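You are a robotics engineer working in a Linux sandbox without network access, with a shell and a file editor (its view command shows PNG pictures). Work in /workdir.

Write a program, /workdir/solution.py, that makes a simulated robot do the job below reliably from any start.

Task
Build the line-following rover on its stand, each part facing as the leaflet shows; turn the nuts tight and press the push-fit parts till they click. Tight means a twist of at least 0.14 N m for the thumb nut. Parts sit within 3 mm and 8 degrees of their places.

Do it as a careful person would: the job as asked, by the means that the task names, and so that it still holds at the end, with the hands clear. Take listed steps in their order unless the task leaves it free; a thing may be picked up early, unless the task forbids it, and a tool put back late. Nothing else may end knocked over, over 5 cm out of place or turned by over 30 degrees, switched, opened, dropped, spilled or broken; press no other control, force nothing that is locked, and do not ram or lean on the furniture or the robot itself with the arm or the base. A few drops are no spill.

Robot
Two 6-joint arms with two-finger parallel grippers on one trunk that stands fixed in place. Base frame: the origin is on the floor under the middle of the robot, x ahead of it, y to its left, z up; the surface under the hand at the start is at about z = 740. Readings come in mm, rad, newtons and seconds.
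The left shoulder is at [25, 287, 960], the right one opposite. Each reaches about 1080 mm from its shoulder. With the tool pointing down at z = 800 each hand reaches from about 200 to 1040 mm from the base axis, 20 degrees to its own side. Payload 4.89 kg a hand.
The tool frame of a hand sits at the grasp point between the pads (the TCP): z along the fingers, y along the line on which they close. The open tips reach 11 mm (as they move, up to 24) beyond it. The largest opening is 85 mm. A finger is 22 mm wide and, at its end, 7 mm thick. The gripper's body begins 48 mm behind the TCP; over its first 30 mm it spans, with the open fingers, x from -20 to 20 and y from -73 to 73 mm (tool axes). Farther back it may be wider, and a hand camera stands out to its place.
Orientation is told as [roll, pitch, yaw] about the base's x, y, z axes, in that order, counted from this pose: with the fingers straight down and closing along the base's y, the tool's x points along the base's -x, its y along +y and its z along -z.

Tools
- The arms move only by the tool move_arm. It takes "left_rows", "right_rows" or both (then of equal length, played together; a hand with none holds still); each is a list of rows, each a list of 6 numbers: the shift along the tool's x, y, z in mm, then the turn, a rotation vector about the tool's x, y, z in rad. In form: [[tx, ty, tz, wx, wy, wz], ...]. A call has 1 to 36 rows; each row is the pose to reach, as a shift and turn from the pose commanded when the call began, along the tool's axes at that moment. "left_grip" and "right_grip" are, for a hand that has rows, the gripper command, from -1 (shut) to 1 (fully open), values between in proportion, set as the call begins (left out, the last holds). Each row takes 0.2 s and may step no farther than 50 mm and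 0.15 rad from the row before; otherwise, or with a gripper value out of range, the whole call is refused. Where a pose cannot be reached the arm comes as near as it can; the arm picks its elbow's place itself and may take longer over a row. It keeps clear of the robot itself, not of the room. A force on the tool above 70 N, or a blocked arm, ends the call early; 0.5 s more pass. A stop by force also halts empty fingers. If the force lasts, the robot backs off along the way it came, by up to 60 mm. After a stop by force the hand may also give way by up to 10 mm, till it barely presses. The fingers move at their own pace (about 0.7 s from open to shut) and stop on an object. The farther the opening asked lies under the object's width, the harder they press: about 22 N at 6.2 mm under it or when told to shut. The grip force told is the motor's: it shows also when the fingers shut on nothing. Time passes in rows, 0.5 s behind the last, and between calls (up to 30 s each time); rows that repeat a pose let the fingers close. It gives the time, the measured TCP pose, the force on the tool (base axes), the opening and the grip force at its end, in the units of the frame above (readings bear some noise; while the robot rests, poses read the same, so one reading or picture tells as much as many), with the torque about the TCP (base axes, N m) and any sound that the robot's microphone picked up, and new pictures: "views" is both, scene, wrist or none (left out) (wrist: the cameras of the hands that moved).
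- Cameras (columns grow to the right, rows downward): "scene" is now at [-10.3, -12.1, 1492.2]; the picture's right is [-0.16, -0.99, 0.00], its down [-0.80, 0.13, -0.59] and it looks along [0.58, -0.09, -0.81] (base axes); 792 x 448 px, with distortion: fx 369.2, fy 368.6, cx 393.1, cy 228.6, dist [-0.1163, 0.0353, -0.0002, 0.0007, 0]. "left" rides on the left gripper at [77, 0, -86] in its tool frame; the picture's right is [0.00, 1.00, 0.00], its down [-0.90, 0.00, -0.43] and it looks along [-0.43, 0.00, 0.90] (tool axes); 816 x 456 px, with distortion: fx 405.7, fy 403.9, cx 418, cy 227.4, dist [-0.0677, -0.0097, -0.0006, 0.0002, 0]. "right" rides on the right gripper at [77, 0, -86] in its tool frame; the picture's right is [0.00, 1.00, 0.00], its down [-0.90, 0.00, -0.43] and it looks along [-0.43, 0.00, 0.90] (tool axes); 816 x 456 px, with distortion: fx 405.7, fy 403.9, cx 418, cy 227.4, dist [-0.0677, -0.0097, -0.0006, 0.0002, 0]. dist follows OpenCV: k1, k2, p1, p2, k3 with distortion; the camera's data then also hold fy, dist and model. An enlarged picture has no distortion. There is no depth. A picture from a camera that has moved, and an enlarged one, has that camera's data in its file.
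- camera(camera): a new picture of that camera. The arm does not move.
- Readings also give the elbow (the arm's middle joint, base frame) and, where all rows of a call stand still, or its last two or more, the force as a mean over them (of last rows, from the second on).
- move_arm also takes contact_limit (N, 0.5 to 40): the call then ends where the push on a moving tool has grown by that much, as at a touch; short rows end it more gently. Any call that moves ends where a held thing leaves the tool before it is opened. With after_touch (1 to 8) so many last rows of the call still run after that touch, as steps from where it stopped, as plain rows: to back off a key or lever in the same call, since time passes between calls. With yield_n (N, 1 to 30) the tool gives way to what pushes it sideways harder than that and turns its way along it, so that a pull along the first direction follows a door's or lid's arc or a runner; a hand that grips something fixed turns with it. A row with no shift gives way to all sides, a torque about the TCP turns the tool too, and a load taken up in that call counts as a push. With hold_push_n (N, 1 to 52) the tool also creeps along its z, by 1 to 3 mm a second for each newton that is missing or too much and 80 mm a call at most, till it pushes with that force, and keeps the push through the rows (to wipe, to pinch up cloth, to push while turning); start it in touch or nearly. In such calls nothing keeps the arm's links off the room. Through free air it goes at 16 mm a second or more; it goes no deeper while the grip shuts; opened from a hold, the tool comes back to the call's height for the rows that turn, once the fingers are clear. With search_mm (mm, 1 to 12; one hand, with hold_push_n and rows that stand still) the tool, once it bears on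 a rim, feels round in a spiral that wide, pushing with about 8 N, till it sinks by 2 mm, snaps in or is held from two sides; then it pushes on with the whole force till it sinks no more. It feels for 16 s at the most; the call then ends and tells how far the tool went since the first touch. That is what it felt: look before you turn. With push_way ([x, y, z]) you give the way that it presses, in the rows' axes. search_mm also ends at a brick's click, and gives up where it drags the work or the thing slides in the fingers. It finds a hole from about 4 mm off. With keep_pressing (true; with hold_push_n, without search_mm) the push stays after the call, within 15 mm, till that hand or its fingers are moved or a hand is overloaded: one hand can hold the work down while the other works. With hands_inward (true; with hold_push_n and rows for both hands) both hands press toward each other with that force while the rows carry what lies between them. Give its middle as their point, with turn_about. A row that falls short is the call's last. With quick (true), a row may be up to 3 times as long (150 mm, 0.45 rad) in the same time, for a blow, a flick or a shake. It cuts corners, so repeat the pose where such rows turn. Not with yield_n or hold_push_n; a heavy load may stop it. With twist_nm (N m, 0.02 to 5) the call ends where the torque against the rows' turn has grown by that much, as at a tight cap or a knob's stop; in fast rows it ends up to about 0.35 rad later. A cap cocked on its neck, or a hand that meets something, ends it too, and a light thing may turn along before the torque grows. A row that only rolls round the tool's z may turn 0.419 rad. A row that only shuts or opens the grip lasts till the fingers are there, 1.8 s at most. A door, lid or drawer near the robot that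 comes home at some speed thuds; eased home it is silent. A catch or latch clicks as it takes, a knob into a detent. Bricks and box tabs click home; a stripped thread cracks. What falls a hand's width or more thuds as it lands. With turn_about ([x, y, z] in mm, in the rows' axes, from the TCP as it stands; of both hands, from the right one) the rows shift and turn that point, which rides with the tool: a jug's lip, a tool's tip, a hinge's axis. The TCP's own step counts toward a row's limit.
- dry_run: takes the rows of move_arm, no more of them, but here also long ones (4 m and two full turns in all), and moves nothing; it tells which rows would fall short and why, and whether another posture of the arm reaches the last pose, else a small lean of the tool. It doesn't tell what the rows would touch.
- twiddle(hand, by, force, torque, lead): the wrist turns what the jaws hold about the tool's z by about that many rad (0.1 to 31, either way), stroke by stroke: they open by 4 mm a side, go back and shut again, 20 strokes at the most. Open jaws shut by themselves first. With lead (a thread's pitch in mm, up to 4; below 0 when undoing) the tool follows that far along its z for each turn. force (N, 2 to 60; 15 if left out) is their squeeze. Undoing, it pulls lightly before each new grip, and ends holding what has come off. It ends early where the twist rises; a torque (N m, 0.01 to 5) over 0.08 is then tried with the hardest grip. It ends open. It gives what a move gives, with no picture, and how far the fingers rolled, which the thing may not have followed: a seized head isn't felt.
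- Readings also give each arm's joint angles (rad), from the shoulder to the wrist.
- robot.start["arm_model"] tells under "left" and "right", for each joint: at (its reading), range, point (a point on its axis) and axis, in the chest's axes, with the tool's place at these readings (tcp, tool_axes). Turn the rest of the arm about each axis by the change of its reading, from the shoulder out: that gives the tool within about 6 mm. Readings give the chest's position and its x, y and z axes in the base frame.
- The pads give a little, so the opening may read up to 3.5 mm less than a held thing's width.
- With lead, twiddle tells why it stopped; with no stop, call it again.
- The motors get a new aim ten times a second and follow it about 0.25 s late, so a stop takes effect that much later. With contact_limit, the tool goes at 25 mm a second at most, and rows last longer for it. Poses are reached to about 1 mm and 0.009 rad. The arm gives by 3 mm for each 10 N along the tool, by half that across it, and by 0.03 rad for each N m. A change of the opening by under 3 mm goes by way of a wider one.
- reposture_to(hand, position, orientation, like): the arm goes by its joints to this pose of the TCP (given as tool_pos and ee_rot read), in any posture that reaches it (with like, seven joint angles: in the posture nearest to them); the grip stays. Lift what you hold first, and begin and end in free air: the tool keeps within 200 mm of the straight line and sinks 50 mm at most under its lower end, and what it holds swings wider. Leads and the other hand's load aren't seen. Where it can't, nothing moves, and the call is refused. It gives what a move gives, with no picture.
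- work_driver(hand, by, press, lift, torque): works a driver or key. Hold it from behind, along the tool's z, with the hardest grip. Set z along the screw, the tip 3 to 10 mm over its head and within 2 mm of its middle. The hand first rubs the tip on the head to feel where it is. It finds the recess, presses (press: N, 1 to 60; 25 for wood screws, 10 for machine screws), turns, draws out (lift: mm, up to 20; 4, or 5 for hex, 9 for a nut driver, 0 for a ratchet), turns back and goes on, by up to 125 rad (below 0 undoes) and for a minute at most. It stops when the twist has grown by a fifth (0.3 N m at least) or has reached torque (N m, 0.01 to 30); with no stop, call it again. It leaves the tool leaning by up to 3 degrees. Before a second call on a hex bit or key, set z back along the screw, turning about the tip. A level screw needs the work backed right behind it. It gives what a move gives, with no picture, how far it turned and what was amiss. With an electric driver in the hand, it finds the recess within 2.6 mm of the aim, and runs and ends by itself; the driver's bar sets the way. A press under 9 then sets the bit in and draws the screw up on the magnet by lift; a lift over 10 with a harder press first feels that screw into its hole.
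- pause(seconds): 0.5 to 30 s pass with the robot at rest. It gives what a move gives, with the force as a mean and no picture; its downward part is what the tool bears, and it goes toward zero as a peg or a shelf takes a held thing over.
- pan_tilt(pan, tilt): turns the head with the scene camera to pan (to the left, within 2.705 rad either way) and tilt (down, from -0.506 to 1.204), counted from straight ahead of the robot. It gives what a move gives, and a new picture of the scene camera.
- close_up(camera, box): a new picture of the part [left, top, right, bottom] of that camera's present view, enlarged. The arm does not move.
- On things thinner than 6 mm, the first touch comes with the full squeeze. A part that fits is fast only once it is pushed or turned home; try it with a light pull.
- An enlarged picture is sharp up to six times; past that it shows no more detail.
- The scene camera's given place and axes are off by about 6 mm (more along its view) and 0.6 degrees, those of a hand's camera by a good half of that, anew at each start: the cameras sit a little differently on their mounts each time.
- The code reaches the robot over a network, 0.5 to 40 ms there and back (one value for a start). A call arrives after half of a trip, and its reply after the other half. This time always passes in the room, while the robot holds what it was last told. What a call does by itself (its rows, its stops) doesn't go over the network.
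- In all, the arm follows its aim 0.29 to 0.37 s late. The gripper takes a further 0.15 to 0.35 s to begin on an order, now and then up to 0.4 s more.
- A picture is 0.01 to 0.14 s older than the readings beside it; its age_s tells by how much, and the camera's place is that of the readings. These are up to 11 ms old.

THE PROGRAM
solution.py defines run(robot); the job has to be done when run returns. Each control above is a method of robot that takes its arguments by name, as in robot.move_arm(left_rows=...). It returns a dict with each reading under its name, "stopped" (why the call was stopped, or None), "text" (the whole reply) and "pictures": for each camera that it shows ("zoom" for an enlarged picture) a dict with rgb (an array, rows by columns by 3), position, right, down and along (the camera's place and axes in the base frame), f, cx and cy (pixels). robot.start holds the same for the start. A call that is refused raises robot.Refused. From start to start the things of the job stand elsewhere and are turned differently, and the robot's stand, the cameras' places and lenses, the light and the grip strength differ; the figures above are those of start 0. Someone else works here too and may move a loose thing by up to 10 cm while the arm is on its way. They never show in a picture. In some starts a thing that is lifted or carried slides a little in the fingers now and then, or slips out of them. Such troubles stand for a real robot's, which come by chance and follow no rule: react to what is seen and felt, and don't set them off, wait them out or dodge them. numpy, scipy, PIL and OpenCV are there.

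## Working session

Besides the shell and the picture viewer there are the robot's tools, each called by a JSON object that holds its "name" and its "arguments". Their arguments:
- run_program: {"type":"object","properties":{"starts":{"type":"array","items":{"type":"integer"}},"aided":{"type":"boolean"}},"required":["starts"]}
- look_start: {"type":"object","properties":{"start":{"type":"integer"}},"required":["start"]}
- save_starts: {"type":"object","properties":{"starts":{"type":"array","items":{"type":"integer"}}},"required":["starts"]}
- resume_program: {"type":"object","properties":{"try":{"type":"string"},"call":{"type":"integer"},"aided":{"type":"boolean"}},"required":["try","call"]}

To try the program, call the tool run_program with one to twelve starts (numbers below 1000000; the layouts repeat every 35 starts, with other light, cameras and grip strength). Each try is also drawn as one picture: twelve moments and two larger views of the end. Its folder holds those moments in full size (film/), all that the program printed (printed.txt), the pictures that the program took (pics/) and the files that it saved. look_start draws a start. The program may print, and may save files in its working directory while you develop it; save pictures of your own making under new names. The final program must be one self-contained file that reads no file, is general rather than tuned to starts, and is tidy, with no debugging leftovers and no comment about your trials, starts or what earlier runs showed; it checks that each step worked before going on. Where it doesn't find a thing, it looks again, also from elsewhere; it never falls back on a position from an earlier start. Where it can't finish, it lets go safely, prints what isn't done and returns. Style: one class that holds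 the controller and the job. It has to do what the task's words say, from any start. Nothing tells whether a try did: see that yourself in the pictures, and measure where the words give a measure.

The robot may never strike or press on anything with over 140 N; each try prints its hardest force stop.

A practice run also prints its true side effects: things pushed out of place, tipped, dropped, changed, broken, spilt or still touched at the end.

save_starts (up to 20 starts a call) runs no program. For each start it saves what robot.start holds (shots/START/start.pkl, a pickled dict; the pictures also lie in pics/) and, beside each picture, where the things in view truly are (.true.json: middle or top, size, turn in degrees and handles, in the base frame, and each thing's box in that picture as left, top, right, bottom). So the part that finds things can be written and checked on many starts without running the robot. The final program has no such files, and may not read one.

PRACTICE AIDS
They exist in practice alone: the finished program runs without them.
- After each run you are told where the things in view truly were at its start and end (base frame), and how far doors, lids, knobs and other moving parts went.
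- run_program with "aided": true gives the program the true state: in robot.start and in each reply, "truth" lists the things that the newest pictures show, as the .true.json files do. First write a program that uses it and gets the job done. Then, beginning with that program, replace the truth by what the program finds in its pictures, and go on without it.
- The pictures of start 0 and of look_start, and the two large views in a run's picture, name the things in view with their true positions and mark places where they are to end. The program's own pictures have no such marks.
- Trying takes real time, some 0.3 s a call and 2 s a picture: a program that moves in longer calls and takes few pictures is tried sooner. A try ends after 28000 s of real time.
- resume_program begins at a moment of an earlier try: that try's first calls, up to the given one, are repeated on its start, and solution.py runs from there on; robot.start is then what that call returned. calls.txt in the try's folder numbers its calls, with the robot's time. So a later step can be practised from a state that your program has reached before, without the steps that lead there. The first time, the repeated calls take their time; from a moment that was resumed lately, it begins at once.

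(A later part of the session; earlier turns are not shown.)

```bash
cd /workdir && sed -n 481,935p src/f_job.py
```

```text
        return cheapest(options, extra, patience=60)[1]

    def plan_seating(self, part, step, things):
        """The best way to carry a part straight to its seat, or None."""
        base = self.bases[step.on].pose
        seats = base @ np.array(look_alikes(step.kind, step.pose))

        def goals(grip):
            tools = seats @ grip.tool
            outward = (unit((tools - self.chassis)[:, :3, 3] * (1, 1, 0)) * tools[:, :3, 0]).sum(1)
            costs = 3 * lean_of(tools) + 0.15 * (1 + outward)
            return [(costs[i], seats[i]) for i in np.nonzero((lean_of(tools) < step.kind.lean) & (slope_of(tools) < 0.05))[0]]

        return self.plan(part, things, goals, base[:3, :3] @ step.way * (step.kind.engage + 6))

    def free_spots(self, part, avoid):
        """Level places with room for a part and the fingers.

        First come the roomy ones that are near, that both hands reach well and that are far from the table's edge.
        """
        grid = self.relief(self.known(part), apply(self.chassis, (10, 0, 0)), (200, 400))
        tops = grid[..., 2].astype(np.float32)

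        def disc(radius):
            return cv2.getStructuringElement(cv2.MORPH_ELLIPSE, (2 * int(radius / 6) + 1,) * 2)

        cramped, found = np.clip(cv2.dilate(tops, disc(95)) - tops - 12, 0, 20), []
        remote = (np.hypot(grid[..., 0] - 60, np.abs(grid[..., 1]) + 420) + 0.5 * np.linalg.norm(grid - part.pose[:3, 3], axis=2)
                  + 3 * np.maximum(self.chassis[0, 3] - 70 - grid[..., 0], 0))
        for margin in (30, 15):
            room = disc(size_of(part.body) + margin)
            level = (cv2.dilate(tops, room) - cv2.erode(tops, room) < 2) & (tops < self.table + 10)
            level[:len(room) // 2] = False
            costs = remote + 10 * (30 - margin) + 12 * cramped
            found += [(cost, place) for cost, place in zip(costs[level], grid[level])
                      if all(np.hypot(*(place - other)[:2]) > 90 for other in avoid)]
        kept = []
        for _, place in sorted(found, key=lambda pair: pair[0]):
            if len(kept) < 8 and all(np.linalg.norm(place - other) > 60 for other in kept):
                kept.append(place)
        return kept

    def plan_relay(self, part, things, avoid, awkward):
        """The best way to put a part down in a free place, as nearly upright as can be, or None."""
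        stands = [pose(place + 3 * Z, turn(Z * yaw)) for place in self.free_spots(part, avoid)
                  for yaw in (0, np.pi / 2, -np.pi / 2, np.pi)]
        ups, rests = [(0, up) for up in part.kind.rests] + [(20, part.pose[2, :3])] * awkward, []
        for cost, up in ups:
            axes = between(up, Z)
            upset, height = np.arccos(np.clip(up[2], -1, 1)), lowest(part.body, axes)
            rests += [(cost + 6 * upset + 0.03 * height, place)
                      for place in look_alikes(part.kind, pose(height * Z, axes), np.pi / 4)]
        costs, places = (np.array(column) for column in zip(*rests))

        def goals(grip):
            tools = places @ grip.tool
            totals = costs + lean_of(tools) ** 2 + 4 * slope_of(tools)
            fit = np.nonzero((slope_of(tools) < (0.55 if awkward else 0.05)) & (lean_of(tools) < 0.95))[0]
            return [(totals[i] + 0.06 * rank, stand @ places[i])
                    for i in fit[np.argsort(totals[fit])[:4 if awkward else 2]] for rank, stand in enumerate(stands)]

        return self.plan(part, things, goals, play=10, awkward=awkward)

    def plan_prod(self, step, things):
        """The best hand and pose for pressing on a part in its seat with the shut finger tips, or None."""
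        way, place, cloud = self.way(step), self.seat_of(step), self.obstacles(things)
        spot = place[:3, 3] + way * (step.kind.body.skin @ (way @ place[:3, :3])).min()
        options = []
        for hand, yaw, lean in itertools.product(SIDE, np.arange(8) * np.pi / 4, (0, 0.3, -0.3)):
            axes = self.chassis[:3, :3] @ downward(yaw, lean)
            ahead, across, along = way @ axes
            if along > 0.25 and abs(across) < 0.05:
                contact = np.array([11 * np.sign(ahead) * (lean != 0), 0, tip(0)])
                options.append((abs(lean), (hand, pose(spot - axes @ contact, axes))))
        return cheapest(options, lambda option: self.hardship(
            option[0], shifted(option[1], -3 * way), (0, 0), cloud, way * 12))[1]

    def plan_push(self, part, cloud, way, length):
        """The cost of pushing a part along a level way with the shut finger tips, and the hand and its first pose."""
        own = self.obstacles([part])
        low, high = own.mins[2], own.maxes[2]

        def room(push):
            tool = pose(np.r_[part.pose[:2, 3], push.height + 11 * np.sin(abs(push.lean))], push.axes) @ pose(-tip(0) * Z)
            while nearest(gripper(0, 0), tool, own, 3, 2) < 2:
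                tool = shifted(tool, -1.5 * way)
            push.start = tool
            return max(self.hardship(push.hand, shifted(tool, way * length * share), (0, 0), cloud)
                       for share in (0, 0.5, 1))

        heading = np.arctan2(way[1], way[0])
        return cheapest([(abs(lean) + 0.1 * (height - low),
                          Record(hand=hand, axes=downward(heading + yaw, lean), lean=lean, height=height))
                         for hand in SIDE for yaw in np.arange(4) * np.pi / 2 for lean in (0, 0.4, -0.4, 0.8, -0.8)
                         for height in np.linspace(low + 0.5, high - 3, 3)], room)

    def plan_shove(self, part, things, avoid):
        """The best way to push a part that no hand can take to where one can, or None."""
        cloud, options = self.obstacles(things), []
        touching = min(nearest(part.body.solids, shifted(part.pose, 2 * Z), cloud, 0), 0)
        for length, heading in itertools.product((35, 15), np.arange(16) * np.pi / 8):
            way = turn(Z * heading) @ X
            places = [shifted(part.pose, way * far + 2 * Z) for far in range(length, 0, -5)]
            free = all(nearest(part.body.solids, place, cloud, 0) > touching - 0.5 for place in places)
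            if free and (way[0] > -0.1 or places[0][0, 3] > self.chassis[0, 3] - 150):
                cost = -cloud.query(places[0][:3, 3] + 30 * Z)[0] / 20
                options.append((cost, Record(way=way, length=length)))

        def extra(shove):
            cost, shove.push = self.plan_push(part, cloud, shove.way, shove.length + 3)
            there = thing(part.kind, shifted(part.pose, shove.way * shove.length))
            return cost / 10 + (0 if cost == np.inf or self.plan_relay(there, things, avoid, False) else 20)

        return cheapest(options, extra, patience=12)[1]

    def in_the_way(self, part, hand, tool, way_in, opening, load=None):
        """The other loose parts that a hand, or its load, would touch at a tool pose or before it."""
        return [t for t in self.loose if t is not part and any(
            clearance(hand, p, opening, self.obstacles([t]), -np.inf, load, 4) < ROOM
            for p in (tool, shifted(tool, -way_in)))]

    # ------------------------------------------------------------ handling

    def holding(self, hand):
        return self.load is not None and abs(self.width(hand) - self.load.grip.width + 0.8) < 3

    def dropped(self, hand):
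        return self.load is not None and not self.holding(hand)

    def grasp(self, part, plan):
        """Closes the fingers on a part as planned. False if it has been moved, or if the fingers don't get it."""
        hand, grip = plan.hand, plan.grip
        self.use(hand)
        if not self.travel(hand, plan.place @ grip.tool @ pose(-55 * Z), plan.opening):
            return False
        view = self.look(hand, part.pose[:3, 3], 1.2 * size_of(part.body) + 10, self.screens(part))
        place = refine(part.body, plan.place, part.views[-2:] + [view], (1.5, 0.8))[0]
        fit = rate(part.body, place, [view], 0.6)
        if fit.share < 0.6 * FOUND and fit.amount > 30:
            return False
        goal = nearest_alike(part.kind, place, plan.place) @ grip.tool
        down = self.move(hand, goal @ pose(-32 * Z)) and self.move(hand, goal, stride=8, contact_limit=5)
        if (down and self.home_in(hand, goal, 0.8)) or gap(self.tool(hand), goal)[0] < 2:
            self.stay(hand, 1, 0)
            held = inverse(self.tool(hand)) @ goal @ inverse(grip.tool)
            held[1, 3] = inverse(grip.tool)[1, 3]
            self.load = Record(kind=part.kind, body=part.body, grip=grip, pose=held)
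            if self.holding(hand):
                self.forget(part)
                return True
            self.load = None
            self.stay(hand, 1, plan.opening)
        self.mishaps.append((hand, goal))
        self.back_off(hand)
        return False

    def lift(self, hand, way=Z):
        self.move(hand, shifted(self.tool(hand), 25 * way), stride=10, contact_limit=12)

    def let_go(self, hand, play):
        """Opens the fingers a little and draws the hand back. Gives the part, now loose, where it was last felt."""
        part, width = thing(self.load.kind, self.tool(hand) @ self.load.pose), self.load.grip.width
        self.load = None
        self.loose.append(part)
        self.stay(hand, 1, min(width + play, OPEN))
        self.back_off(hand)
        return part

    def lose(self, hand):
        """Takes note that the part has slipped out of the fingers."""
        self.astray.append(thing(self.load.kind, self.tool(hand) @ self.load.pose))
        self.load = None
        self.back_off(hand, 25)

    def put_down(self, hand, place):
        """Sets the held part down at a pose, or failing that, right below where it is."""
        goal = place @ inverse(self.load.pose)
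        if self.holding(hand) and self.travel(hand, shifted(goal, 20 * Z)):
            self.move(hand, shifted(goal, -4 * Z), stride=3, contact_limit=3)
        elif self.holding(hand):
            self.move(hand, shifted(self.tool(hand), (self.table - self.tool(hand)[2, 3]) * Z), stride=5, contact_limit=3)
        if self.holding(hand):
            self.let_go(hand, 10)
        else:
            self.lose(hand)

    def put_aside(self, hand):
        """Sets the held part down in a free place, turned as it is."""
        part = thing(self.load.kind, self.tool(hand) @ self.load.pose)
        axes, cloud = part.pose[:3, :3], self.obstacles()
        places = [pose(spot + Z * lowest(part.body, axes), axes) for spot in self.free_spots(part, ())]
        self.put_down(hand, min(places, default=part.pose, key=lambda place: self.hardship(
            hand, shifted(place, 3 * Z) @ inverse(self.load.pose), (self.width(hand), self.width(hand) + 10), cloud)))

    def aim(self, hand, step, place):
        """Finds the held part and its base in one view. Gives the tool's pose for the part's place on that base."""
        load, base = self.load, self.bases[step.on]
        view = self.look(hand, apply(self.tool(hand), load.pose[:3, 3]), max(45, 0.8 * size_of(load.body)),
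                         [t for t in self.bases.values() if t is not base])
        belief = stiffness((0.6, 0.15, 0.6), (0.01, 0.03, 0.01), view.tool[:3, :3])
        fit = rate(load.body, refine(load.body, view.tool @ load.pose, [view], (2, 1.2, 0.7), belief)[0], [view])
        belief = stiffness((8, 0.15, 8), (0.01, 0.3, 0.01), view.tool[:3, :3])
        slid = rate(load.body, refine(load.body, view.tool @ load.pose, [view], (9, 5, 2.5, 1.2, 0.7), belief)[0], [view])
        if slid.total > fit.total + 0.1 * fit.amount:
            fit = slid
        load.pose = inverse(view.tool) @ nearest_alike(load.kind, fit.pose, view.tool @ load.pose)
        self.track(base, [view], thing(load.kind, fit.pose))
        return base.pose @ place @ inverse(load.pose)

    def short(self, hand, step):
        """How far the held part is felt to be from home."""
        return (self.seat_of(step) - self.tool(hand) @ self.load.pose)[:3, 3] @ self.way(step)

    def insert(self, hand, step, goal):
        """Feels the held part past its seat's rim, the tool's pose at home being `goal`. False if it won't go in."""
        part, way, owed = step.kind, self.way(step), self.owed
        inside, most = (part.engage - 5.5, 2.7) if part is WHEEL else (part.engage - 2, 5.5)
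        for peck in range(10):
            aside = turn(way * 2.4 * peck) @ np.cross(way, X) * 0.45 * np.sqrt(peck)
            if self.short(hand, step) < part.engage + 1:
                self.nudge(hand, way * (self.short(hand, step) - part.engage - 2))
            self.home_in(hand, shifted(goal, aside - way * (part.engage + 2)), 0.35)
            self.advance(hand, way, self.short(hand, step) - inside + 1.5, most)
            if self.dropped(hand) or self.owed > owed:
                break
            if self.owed < owed or self.short(hand, step) < inside:
                return True
        return False

    def tighten(self, hand, step):
        """Turns the held nut, which sits on its stud, until the twist says that it is tight."""
        nut = apply(self.tool(hand), self.load.pose[:3, 3])
        place = np.r_[nut[:2], self.seat_of(step)[2, 3] + 0.7 + tip(self.load.grip.width)]
        self.stay(hand, 1, self.load.grip.width + 8)
        for _ in range(6):
            axes = self.tool(hand)[:3, :3]
            self.home_in(hand, pose(place, between(axes[:, 2], -Z) @ axes), 0.5)
            self.state = self.robot.twiddle(hand=hand, by=25, lead=0.05, torque=TIGHT)
            self.listen()
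            if 'torque asked for' in self.state['text']:
                self.owed -= 1
                break

    def seat(self, hand, step, place):
        """Takes the held part to its seat, given on its base, and puts it in. True if it is then fast there."""
        part, base = step.kind, self.bases[step.on]
        for attempt in range(3):
            hover = shifted(base.pose @ place @ inverse(self.load.pose), -self.way(step) * (part.engage + 8))
            if self.dropped(hand) or self.owed > due(part):
                break
            arrived = self.move(hand, hover, stride=8) if attempt else self.travel(hand, hover)
            if not arrived or self.dropped(hand):
                break
            if self.insert(hand, step, self.aim(hand, step, place)):
                return self.finish(hand, step)
        if self.holding(hand):
            self.mishaps.append((hand, hover))
            self.move(hand, shifted(self.tool(hand), -10 * self.way(step)), stride=5)
            self.put_aside(hand)
        else:
            self.lose(hand)
        return False

    def finish(self, hand, step):
        """Takes the held part, which is past its seat's rim, home and lets it go. True if it is then fast there.

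        A wheel is let go just short of home and prodded, for in a firm grip it would lever its motor out.
        """
        part, way = step.kind, self.way(step)
        if part.push and self.owed > 0:
            self.advance(hand, way, self.short(hand, step) + (-3 if part is WHEEL else 6), part.push)
        elif not part.push:
            self.advance(hand, way, self.short(hand, step) + 2, 5 if part is NUT else 8)
        if part is NUT and self.holding(hand):
            self.tighten(hand, step)
        felt_home = self.holding(hand) and not due(part) and self.short(hand, step) < 2.5
        part = self.let_go(hand, 10 if part is NUT else 4.5)
        self.stay(hand, 1, OPEN)
        view = self.look(hand, part.pose[:3, 3], 1.2 * size_of(part.body) + 20, self.bases.values())
        return self.secure(part, step, [view], -0.05 if felt_home else FOUND / 2)

    def prod(self, step, part):
        """Presses the part of a step home with the shut finger tips."""
        plan, way = self.plan_prod(step, self.known(part)), self.way(step)
        if plan:
            hand, before = plan[0], shifted(plan[1], -15 * way)
            self.use(hand)
            self.stay(hand, 1, 0)
            if self.travel(hand, before):
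                self.advance(hand, way, 21, step.kind.push)
                self.move(hand, before, stride=10)
                self.back_off(hand)

    def refasten(self, steps, middle, part, due):
        """Presses the parts of some steps home, nearest to a point first, while over `due` clicks are lacking."""
        for step in sorted(steps, key=lambda s: (s.kind is WHEEL, np.linalg.norm(self.seat_of(s)[:3, 3] - middle))):
            if step.kind.push and self.owed > due:
                self.prod(step, part)

    def secure(self, part, step, views, least=FOUND / 2):
        """Checks that a part is fast and sits true in its seat, pressing home what lacks its click. True if so."""
        base, middle = self.bases[step.on], self.seat_of(step)[:3, 3]
        for pressed in range(3):
            self.track(base, views, part)
            sight = between(Z, middle - views[0].eye)
            belief = stiffness((2, 2, 0.15 if len(views) < 2 else 2), 0.05, sight)
            fit = rate(part.body, refine(part.body, self.seat_of(step), views, (3, 1.5, 0.8), belief)[0], views)
            shift, angle = difference(part.kind, fit.pose, self.seat_of(step))
            there = fit.share > least
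            if there and shift < 2.4 and angle < 0.11 and (self.owed <= 0 or (pressed > 1 and part.kind.push)):
                return self.accept(part, step, fit.pose)
            if pressed == 2 or not ((self.popped or part.kind.push) and (there or self.owed <= 0 or not pressed)):
                break
            self.refasten([step] + (self.done if self.popped else []), middle, part, 0)
            views = []
            for _ in range(2):
                self.look_anew(self.hand_for(middle), middle, 1.2 * size_of(part.body) + 20, views, without=part)
        return part.kind.push > 0 and self.owed <= 0 and self.accept(part, step, self.seat_of(step))

    def accept(self, part, step, place):
        """Counts a part to the rover."""
        self.forget(part)
        if step.kind is DECK:
            self.bases['deck'] = thing(DECK, pose(place[:3, 3], between(place[:3, 2], Z) @ place[:3, :3]))
        else:
            base = self.bases[step.on]
            base.body = shape(base.body.solids + moved(part.body.solids, step.pose), base.body.spacing)
        return True

    def relay(self, part, avoid):
        """Moves a loose part to a free place. False if no hand can take it."""
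        things = self.known(part)
        plan = self.plan_relay(part, things, avoid, False) or self.plan_relay(part, things, avoid, True)
        if plan and self.grasp(part, plan):
            self.lift(plan.hand)
            self.put_down(plan.hand, shifted(plan.goal, -3 * Z))
        return plan is not None

    def shove(self, part, avoid):
        """Pushes a loose part to where there is more room. False if no hand can."""
        plan = self.plan_shove(part, self.known(part), avoid)
        if plan is None:
            return False
        hand, start = plan.push.hand, plan.push.start
        self.use(hand)
        if self.travel(hand, start @ pose(-40 * Z), 0):
            if self.move(hand, start, stride=5, contact_limit=4):
                self.move(hand, shifted(start, plan.way * (plan.length + 3)), stride=2, contact_limit=8)
                part.pose = shifted(part.pose, (self.tool(hand) - start)[:3, 3] * (1, 1, 0))
                self.nudge(hand, -2 * plan.way)
            self.mishaps.append((hand, start))
            self.back_off(hand)
        return True

    # ------------------------------------------------------------ building

    def seat_of(self, step):
        return self.bases[step.on].pose @ step.pose

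    def way(self, step):
        return self.bases[step.on].pose[:3, :3] @ step.way

    def entered(self, part, step):
        """Whether a part is in its seat at least part of the way."""
        offset, way = (self.seat_of(step) - part.pose)[:3, 3], self.way(step)
        return (np.linalg.norm(np.cross(offset, way)) < 4 and offset @ way < max(step.kind.engage - 1, 4)
                and difference(part.kind, part.pose, self.seat_of(step))[1] < 0.3)

    def make_way(self, part, step, plan):
        """Moves what keeps a part from going straight to its seat: a thing in the way, or the part itself.

        The plan, if any, takes no heed of loose things. False if nothing needs to be moved.
        """
        at_seat = []
        at_part = sorted((t for t in self.loose if t is not part and gap(t.pose, part.pose)[0] < size_of(t.body) + 90),
                         key=lambda t: gap(t.pose, part.pose)[0])
        if plan:
            hand, grip, way = plan.hand, plan.grip, self.way(step)
            at_part = self.in_the_way(part, hand, plan.place @ grip.tool, 0 * Z, (grip.width, plan.opening))
            at_seat = self.in_the_way(part, hand, plan.goal @ grip.tool, way * (step.kind.engage + 6),
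                                      (grip.width, grip.width + 4.5), thing(part.kind, inverse(grip.tool)))
            if part.kind is WHEEL and (prod := self.plan_prod(step, self.fixed())):
                at_seat += self.in_the_way(part, *prod, 20 * way, (0, 10))
            if not at_seat + at_part:
                return False
        avoid = [self.seat_of(step)[:3, 3], part.pose[:3, 3]]
        for shift, others in ((self.relay, at_seat or [part] + at_part), (self.shove, at_seat or [part])):
            for other in others:
                if (other is not part and not self.confirm(other)) or shift(other, avoid):
                    return True
        raise RuntimeError(f'no hand finds a way to take the {part.kind.name}')

    def work_on(self, part, step):
        """Brings a part that has just been located nearer to being fitted. True once it is."""
        entered = self.entered(part, step)
        if entered and self.secure(part, step, part.views):
            return True
        plan = self.plan_seating(part, step, self.known(part)) or self.plan_seating(part, step, self.fixed())
        if self.make_way(part, step, plan) or not self.grasp(part, plan):
            return False
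        if entered and not part.kind.push:
            self.advance(plan.hand, self.way(step), 4, 5)
            if self.short(plan.hand, step) < step.kind.engage - 2:
                return self.finish(plan.hand, step)
        self.owed = due(step.kind)
        self.lift(plan.hand, -self.way(step) if entered else Z)
        return self.seat(plan.hand, step, inverse(self.bases[step.on].pose) @ plan.goal)

    def do(self, step):
        """Does one step of the leaflet, starting afresh whenever something goes amiss."""
        middle, untouched = self.seat_of(step)[:3, 3], list(self.loose)
        self.owed, self.popped = due(step.kind), False
        self.mishaps, self.phantoms = [], []
        for _ in range(ATTEMPTS):
            self.refasten(self.done, middle, None, due(step.kind))
            while self.astray:
                part = self.astray.pop()
                self.hunt(part.kind, part.pose[:3, 3])
            if all(t.kind is not step.kind for t in self.loose):
                self.phantoms = []
                self.hunt(step.kind, middle)
            part = min((t for t in self.loose if t.kind is step.kind), default=None,
                       key=lambda t: (any(t is u for u in untouched), np.linalg.norm(t.pose[:3, 3] - middle)))
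            if part is None:
                break
            if self.confirm(part) and self.work_on(part, step):
                return True
        return False

    def withdraw(self):
        """Sets down what a hand may still hold and takes both hands clear."""
        for hand in SIDE:
            if self.holding(hand):
                self.put_aside(hand)
        self.load = None
        for hand in SIDE:
            self.park(hand)

    def build(self):
        try:
            self.survey()
            while self.to_do and self.do(self.to_do[0]):
                self.done.append(self.to_do.pop(0))
        except (RuntimeError, self.robot.Refused) as error:
            print('Stopped:', error)
        try:
            self.withdraw()
        except (RuntimeError, self.robot.Refused) as error:
            print('The hands are not clear:', error)
        print('Not done: ' + ', '.join(step.kind.name for step in self.to_do) if self.to_do else 'The rover is built.')


def run(robot):
    RoverBuilder(robot).build()
```

```bash
cd /workdir && cat dev/tail_log.py dev/inject.py dev/off.py dev/build.py dev/ed.py
```

```text
import pickle,time,traceback,os,json
_RESUME=None; _UNTIL=99; _SKIP=True; _LIMIT=3600; ATTEMPTS=12
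np.set_printoptions(precision=2,suppress=True,linewidth=200)
_B=RoverBuilder; _LOG=[]; _T0=time.time(); _OUT=open('trace.txt','w'); _N=[0]; _CPU={}
def _say(*a): print(f'[{time.time()-_T0:4.0f}s c{_N[0]}]',*a,file=_OUT,flush=True)
def _brief(T): return f"{T[:3,3].round(1)} z{T[:3,2].round(2)} x{T[:3,0].round(2)}"
def _tw(a,b): return (twist_between(a,b)*[1,1,1,57.3,57.3,57.3]).round(2)
def _wrap(name,after=None,before=None):
    f=getattr(_B,name)
    def g(self,*a,**k):
        pre=before(self,*a,**k) if before else None
        t=time.process_time(); r=f(self,*a,**k); _CPU[name]=_CPU.get(name,0)+time.process_time()-t
        if after: after(self,r,pre,*a,**k)
        return r
    setattr(_B,name,g)
def _extra(st): return [l for l in st['text'].split('\n') if not l.startswith(('left','right','chest','head','time','hardest','stops so far'))]
_wrap('picture',lambda s,r,p,*a: setattr(s,'_pic',{**r[0],'rgb':cv2.imencode('.jpg',r[0]['rgb'],[1,97,cv2.IMWRITE_JPEG_SAMPLING_FACTOR,cv2.IMWRITE_JPEG_SAMPLING_FACTOR_444])[1]}))
def _look(s,v,p,hand,point,radius,screens=()):
    v.n=len(_LOG); _LOG.append(dict(hand=hand,tool=v.tool,width=s.width(hand),pic=s._pic,point=np.array(point),radius=radius,call=_N[0],load=s.load and (s.load.kind.name,s.load.pose.copy()),step=len(STEPS)-len(s.to_do)))
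_wrap('look',_look)
_CREEP=[None]; _TRUTH=[]
def _true(p,since=8):
    c=[t for n,t in _TRUTH[-400:] if n>_N[0]-since and 'centre' in t]
    if not c: return ''
    t=min(c[::-1],key=lambda t:np.linalg.norm(np.array(t['centre'])-p)); return f"TRUE {t['name']} d{(np.array(t['centre'])-p).round().astype(int)} tilt {t.get('tilt')}"
def _d(s,hand):
    g=getattr(s,'_goal',None); return (s.tool(hand)-g)[:3,3].round(1) if g is not None else s.tool(hand)[:3,3]
def _play(s,r,p,hand,poses,opening=None,**o):
    x=[('touch' if 'as was asked' in l else l[:130]) for l in _extra(s.state)]
    if _CREEP[0] is not None:
        way=_CREEP[0][0]; _CREEP[0].append(f"{-_d(s,hand)@way:.1f}:{s.resistance(hand,way):.0f}"+(lambda a:'('+','.join(f'{v:.0f}' for v in a)+')' if np.linalg.norm(a)>1.5 else '')(s.force(hand)+way*s.resistance(hand,way))+''.join('!'+l.replace('heard: ','') for l in x))
    elif x: _say('   .',o,'d',_d(s,hand),'F',s.state[hand+'_wrist_force'],'w',s.width(hand),x)
def _adv0(s,hand,way,length,most): _CREEP[0]=[way]; return _d(s,hand)
def _adv(s,r,p,hand,way,length,most):
    _say('   adv',most,p,' '.join(_CREEP[0][1:]),_d(s,hand),'F',s.state[hand+'_wrist_force'],'w',s.width(hand)); _CREEP[0]=None
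_wrap('advance',_adv,_adv0)
_wrap('play',_play)
_wrap('travel',lambda s,r,p,hand,goal,*a,**k: r or _say('  TRAVEL FAILED',hand,_brief(goal),'from',_brief(s.tool(hand))))
_wrap('go_and_look',lambda s,r,p,hand,pt,*a,**k: r or _say('  NO LOOK',hand,pt))
def _surv(s,r,p):
    _say('chassis',_brief(s.chassis),[(h,_tw(HAND_CAMERA,s.mounts[h])) for h in SIDE],'missing',{x.kind.name:s.missing(x.kind) for x in STEPS if s.missing(x.kind)>0},'weak',[(t.kind.name,round(t.share,2)) for t in s.loose if t.share<0.35]); s._survey=[(t.kind.name,t.pose.copy()) for t in s.known()]
_wrap('survey',_surv)
_wrap('find_parts'); _wrap('calibrate'); _wrap('find_furniture'); _wrap('sweep')
def _loc(s,r,p,part):
    vs=getattr(part,'views',[]); f=rate(part.body,part.pose,vs)
    _say(' locate',part.kind.name,r,_brief(part.pose),'moved',np.round(difference(part.kind,p,part.pose),2),'views',[v.n for v in vs],'share',round(f.share,2),_true(part.pose[:3,3]))
    _LOG[-1].setdefault('notes',[]).append(('locate',part.kind.name,part.pose.copy(),[v.n for v in vs],r))
_wrap('locate',_loc,lambda s,part: part.pose.copy())
_wrap('hunt',lambda s,r,p,part,near: _say(' HUNT',part.name,near,'missing',s.missing(part),[(_brief(t.pose),round(t.share,2),_true(t.pose[:3,3],60)) for t in s.loose if t.kind is part and all(t is not u for u in p)]),lambda s,*a: list(s.loose))
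def _plan(name):
    def f(s,r,p,part,*a,**k):
        if not r: return _say(' '+name,'NONE')
        t=r.place@r.grip.tool; g=r.goal@r.grip.tool
        _say(' '+name,'AWKWARD' if name=='RELAY' and a[-1] else '',r.hand,'w',r.grip.width,'open',r.opening,'cost',round(r.grip.cost,1),'take z',t[:3,2].round(2),'goal',_brief(g),'spare',round(posture(r.hand,t).spare))
    return f
_wrap('plan_seating',_plan('plan')); _wrap('plan_relay',_plan('RELAY'))
_wrap('plan_shove',lambda s,r,p,part,*a: _say(' SHOVE',part.kind.name,r and (r.way,r.length,r.push.hand,_brief(r.push.start))))
_wrap('grasp',lambda s,r,p,part,plan: _say(' take' if r else ' TAKE FAILED','w',s.width(plan.hand),r and _tw(inverse(plan.grip.tool),s.load.pose),'view',len(_LOG)-1))
def _aim(s,r,p,hand,step,place):
    s._goal=r; _say(' aim held',_tw(p[0],s.load.pose),'base',_tw(p[1],s.bases[step.on].pose),'view',len(_LOG)-1)
    _LOG[-1].setdefault('notes',[]).append(('aim',s.load.kind.name,s.load.pose.copy(),s.bases[step.on].pose.copy()))
_wrap('aim',_aim,lambda s,hand,step,place:(s.load.pose.copy(),s.bases[step.on].pose.copy()))
def _ins(s,r,p,hand,step,goal): r or _say(' INSERT FAILED')
_wrap('insert',_ins)
_wrap('tighten',lambda s,r,p,hand,*a: _say(' tighten owed',s.owed,_d(s,hand)))
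_wrap('let_go',lambda s,r,p,*a: setattr(s,'_goal',None))
_wrap('put_down',lambda s,r,p,*a: _say(' put down',*[(t.kind.name,_brief(t.pose)) for t in s.loose[-1:]]))
_wrap('lose',lambda s,r,p,*a: _say(' LOST',s.astray[-1].kind.name,_brief(s.astray[-1].pose)))
_rate=rate; _FIT=[None]
def rate(*a,**k):
    _FIT[0]=_rate(*a,**k); return _FIT[0]
def _trk(s,r,p,base,views,part): s._moved=_tw(p,base.pose)
_wrap('track',_trk,lambda s,base,*a: base.pose.copy())
def _sec(s,r,p,part,step,views,*a):
    f=_FIT[0]; seat=s.bases[step.on].pose@step.pose
    _LOG[-1].setdefault('notes',[]).append(('seated',step.kind.name,s.bases[step.on].pose.copy(),f.pose.copy()))
    _say(' seated' if r else ' NOT SEATED','view',len(_LOG)-1,_tw(seat,nearest_alike(part.kind,f.pose,seat)),'share',round(f.share,2),'owed',s.owed,'base',s._moved)
_wrap('secure',_sec)
def _prod(s,r,p,step,things):
    if r: s._goal=r[1]
    _say(' PROD',step.kind.name,r and (r[0],_brief(r[1])),'share',round(_FIT[0].share,2))
_wrap('plan_prod',_prod)
_wrap('in_the_way',lambda s,r,p,*a: r and _say(' IN THE WAY',[(t.kind.name,t.pose[:3,3].round()) for t in r]))
_KINDS={k.name:k for k in [RED_MOTOR,BLUE_MOTOR,WHEEL,CELL,SENSOR,SPACER,DECK,NUT,CONTROLLER,SONAR,MAST,CHASSIS,STAND,DECK_REST,LEAFLET]}
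_KINDS.update({'b1':BOARDS[1],'b-1':BOARDS[-1]}); _NAME={id(k):n for n,k in _KINDS.items()}
_STATES={}
def _pack(t): return (_NAME[id(t.kind)],t.pose.tolist())
def _do(s,step):
    n=len(STEPS)-len(s.to_do); _say('==',n,step.kind.name)
    _STATES[n]=dict(lens={k:[p['f'],p['cx'],p['cy'],p['rgb'].shape] for k,p in s.robot.start['pictures'].items()},call=_N[0],n=n,table=s.table,mounts={h:m.tolist() for h,m in s.mounts.items()},bases={k:_pack(t) for k,t in s.bases.items()},furniture=[_pack(t) for t in s.furniture],loose=[_pack(t) for t in s.loose])
    json.dump(_STATES,open('states.json','w'))
_wrap('do',None,_do)
def _restore(s,S):
    up=lambda p: thing(_KINDS[p[0]],np.array(p[1]))
    s.table=S['table']; s.mounts={h:np.array(m) for h,m in S['mounts'].items()}; s.bases={k:up(p) for k,p in S['bases'].items()}
    s.furniture=[up(p) for p in S['furniture']]; s.loose=[up(p) for p in S['loose']]; s.to_do=list(STEPS[S['n']:]); s.done=list(STEPS[:S['n']]); _N[0]=S['call']
    for st in STEPS[:S['n']]:
        if st.kind is not DECK:
            base=s.bases[st.on]; base.body=shape(base.body.solids+moved(st.kind.body.solids,st.pose),base.body.spacing)
    s.to_do_all=s.to_do
class _Count:
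    def __init__(s,r): s._r=r
    def __getattr__(s,n):
        v=getattr(s._r,n)
        if n=='start' and _RESUME: return {**v,'pictures':{k:dict(f=f,cx=cx,cy=cy,rgb=np.zeros(sh,np.uint8)) for k,(f,cx,cy,sh) in _RESUME['lens'].items()}}
        if n in('start','Refused'): return v
        def f(*a,**k):
            _N[0]+=1; r=v(*a,**k)
            for t in r.get('truth') or []: _TRUTH.append((_N[0],t))
            if n=='twiddle': _say('   twiddle',r[k['hand']+'_tool_pos'],_extra(r))
            return r
        return f
def _dump(b):
    import resource; _say('mem',resource.getrusage(0).ru_maxrss//1000) if not b.to_do or len(b.to_do)==20 else None
    pickle.dump(dict(log=_LOG,mounts=b.mounts,table=b.table,truth=_TRUTH,things=getattr(b,'_survey',[(t.kind.name,t.pose) for t in b.known()])),open('log.pkl','wb'))
def run(robot):
    b=_B(_Count(robot))
    if _RESUME:
        _restore(b,_RESUME); b.survey=lambda: None
        if 'left_tool_pos' not in b.state: b.state=robot.pause(seconds=0.5)
    _real_do=b.do
    def _dev_do(step):
        if len(STEPS)-len(b.to_do)>=_UNTIL or time.time()-_T0>_LIMIT: return False
        try: ok=_real_do(step)
        except RuntimeError as e:
            if not _SKIP: raise
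            _say('ERROR',e); ok=False
        if not ok: _say('STEP FAILED'); print('failed',len(STEPS)-len(b.to_do),step.kind.name)
        _dump(b)
        return ok or (_SKIP and step.kind is not DECK)
    b.do=_dev_do
    try: b.build()
    except Exception: traceback.print_exc(); traceback.print_exc(file=_OUT)
    _say('cpu',{k:round(v) for k,v in _CPU.items() if v>2})
    _dump(b)
    print('real',round(time.time()-_T0),'s;',{w:n for w in('FAILED','NOT SEATED','HUNT','LOST','pop','thud','RELAY','PROD','ERROR','Traceback','leant','INJECT','AWKWARD','SHOVE') if (n:=open('trace.txt').read().count(w))})
# practice only: opens the fingers during some carries, and skips the tightening
_LIMIT=9000
_rng=np.random.default_rng(); _inj={}; _P=0.55
_travel0=_B.travel; _play0=_B.play; _arm=[False]
def _travel(s,hand,goal,opening=None):
    n=len(s.to_do)
    _arm[0]=s.load is not None and _inj.get(n,0)<1 and _rng.random()<_P
    try: return _travel0(s,hand,goal,opening)
    finally: _arm[0]=False
def _playi(s,hand,poses,opening=None,**o):
    if not _arm[0]: return _play0(s,hand,poses,opening,**o)
    _arm[0]=False; _inj[len(s.to_do)]=1
    k=max(0,int(len(poses)*_rng.random()**0.6)-3)
    if k and not _play0(s,hand,poses[:k]): return False
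    w=s.width(hand); _play0(s,hand,(poses[k:]+[poses[-1]]*4)[:4],min(w+9,85))
    _say('  INJECT',s.load.kind.name,_brief(s.tool(hand)@s.load.pose),'rel',(s.tool(hand)@s.load.pose-s.chassis)[:3,3].round())
    _play0(s,hand,[shifted(s.tool(hand),Z*z) for z in (0,0,15,30,30)],85); _play0(s,hand,[s.tool(hand)],0)
    return False
_B.travel=_travel; _B.play=_playi
def _tight(s,hand,step): s.owed-=1; s._stub=True
_B.tighten=_tight
_secure0=_B.secure
def _secure(s,part,step,views,*a):
    if getattr(s,'_stub',False):
        s._stub=False; return s.accept(part,step,s.seat_of(step))
    return _secure0(s,part,step,views,*a)
_B.secure=_secure
"""offline builder from a run's saved state"""
import glob,json,pickle,time,os
exec(open('/workdir/dev/tools.py').read())
KINDS.update({'b1':BOARDS[1],'b-1':BOARDS[-1]})
np.set_printoptions(precision=2,suppress=True,linewidth=200)
def offline(run,n):
    run=sorted(glob.glob(f'/workdir/runs/{run}*'))[0]; S=json.load(open(run+'/states.json'))[str(n)]
    s=RoverBuilder(Record(start={})); up=lambda p: thing(KINDS[p[0]],np.array(p[1]))
    s.table=S['table']; s.mounts={h:np.array(m) for h,m in S['mounts'].items()}; s.bases={k:up(p) for k,p in S['bases'].items()}
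    s.furniture=[up(p) for p in S['furniture']]; s.loose=[up(p) for p in S['loose']]; s.to_do=list(STEPS[S['n']:])
    for k,base in s.bases.items():
        fit=[st for st in STEPS[:S['n']] if st.kind is not DECK and st.on==k]
        if (k,len(fit)) not in _BODY: _BODY[k,len(fit)]=shape(base.body.solids+[x for st in fit for x in moved(st.kind.body.solids,st.pose)],base.body.spacing)
        base.body=_BODY[k,len(fit)]
    s.done=list(STEPS[:S['n']])
    return s
_BODY={}
def log(run): return pickle.load(open(sorted(glob.glob(f'/workdir/runs/{run}*'))[0]+'/log.pkl','rb'))
"""build.py [log [RUN STEP [UNTIL]] | devfile ...]: writes solution.py from src plus optional dev tails"""
import glob,sys,json
src=''.join(open(f).read() for f in sorted(glob.glob('/workdir/src/[a-z]_*.py')))
a=sys.argv[1:]; more=[x for x in a if x.startswith('+')]; a=[x for x in a if x not in more]
if a[:1]==['log']:
    src+='\n\n'+open('/workdir/dev/tail_log.py').read()
    if len(a)==2: src+=f'\n_UNTIL={a[1]}\n'
    if len(a)>2:
        run=glob.glob(f'/workdir/runs/{a[1]}*')[0]; S=json.load(open(run+'/states.json'))[a[2]]
        src+=f'\n_RESUME={S!r}\n'; print('resume',run.split('/')[-1],'call',S['call'])
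        if len(a)>3: src+=f'_UNTIL={a[3]}\n'
else:
    for f in a: src+='\n\n'+open(f).read()
for f in more: src+='\n\n'+open('/workdir/dev/'+f[1:]+'.py').read()
compile(src,'solution.py','exec'); open('/workdir/solution.py','w').write(src); print(src.count('\n'),'lines')
A,B,C,D,V,J=['/workdir/src/'+x for x in('a_geom.py','b_shape.py','c_parts.py','d_arm.py','e_vision.py','f_job.py')]
T='/workdir/dev/tail_log.py'
def sub(f,a,b,many=False):
    s=open(f).read(); assert s.count(a)==1 or (many and s.count(a)),(f,a,s.count(a))
    open(f,'w').write(s.replace(a,b))
def span(f,a,b,new):
    s=open(f).read(); i=s.index(a); j=s.index(b,i+1); open(f,'w').write(s[:i]+new+s[j:])
```

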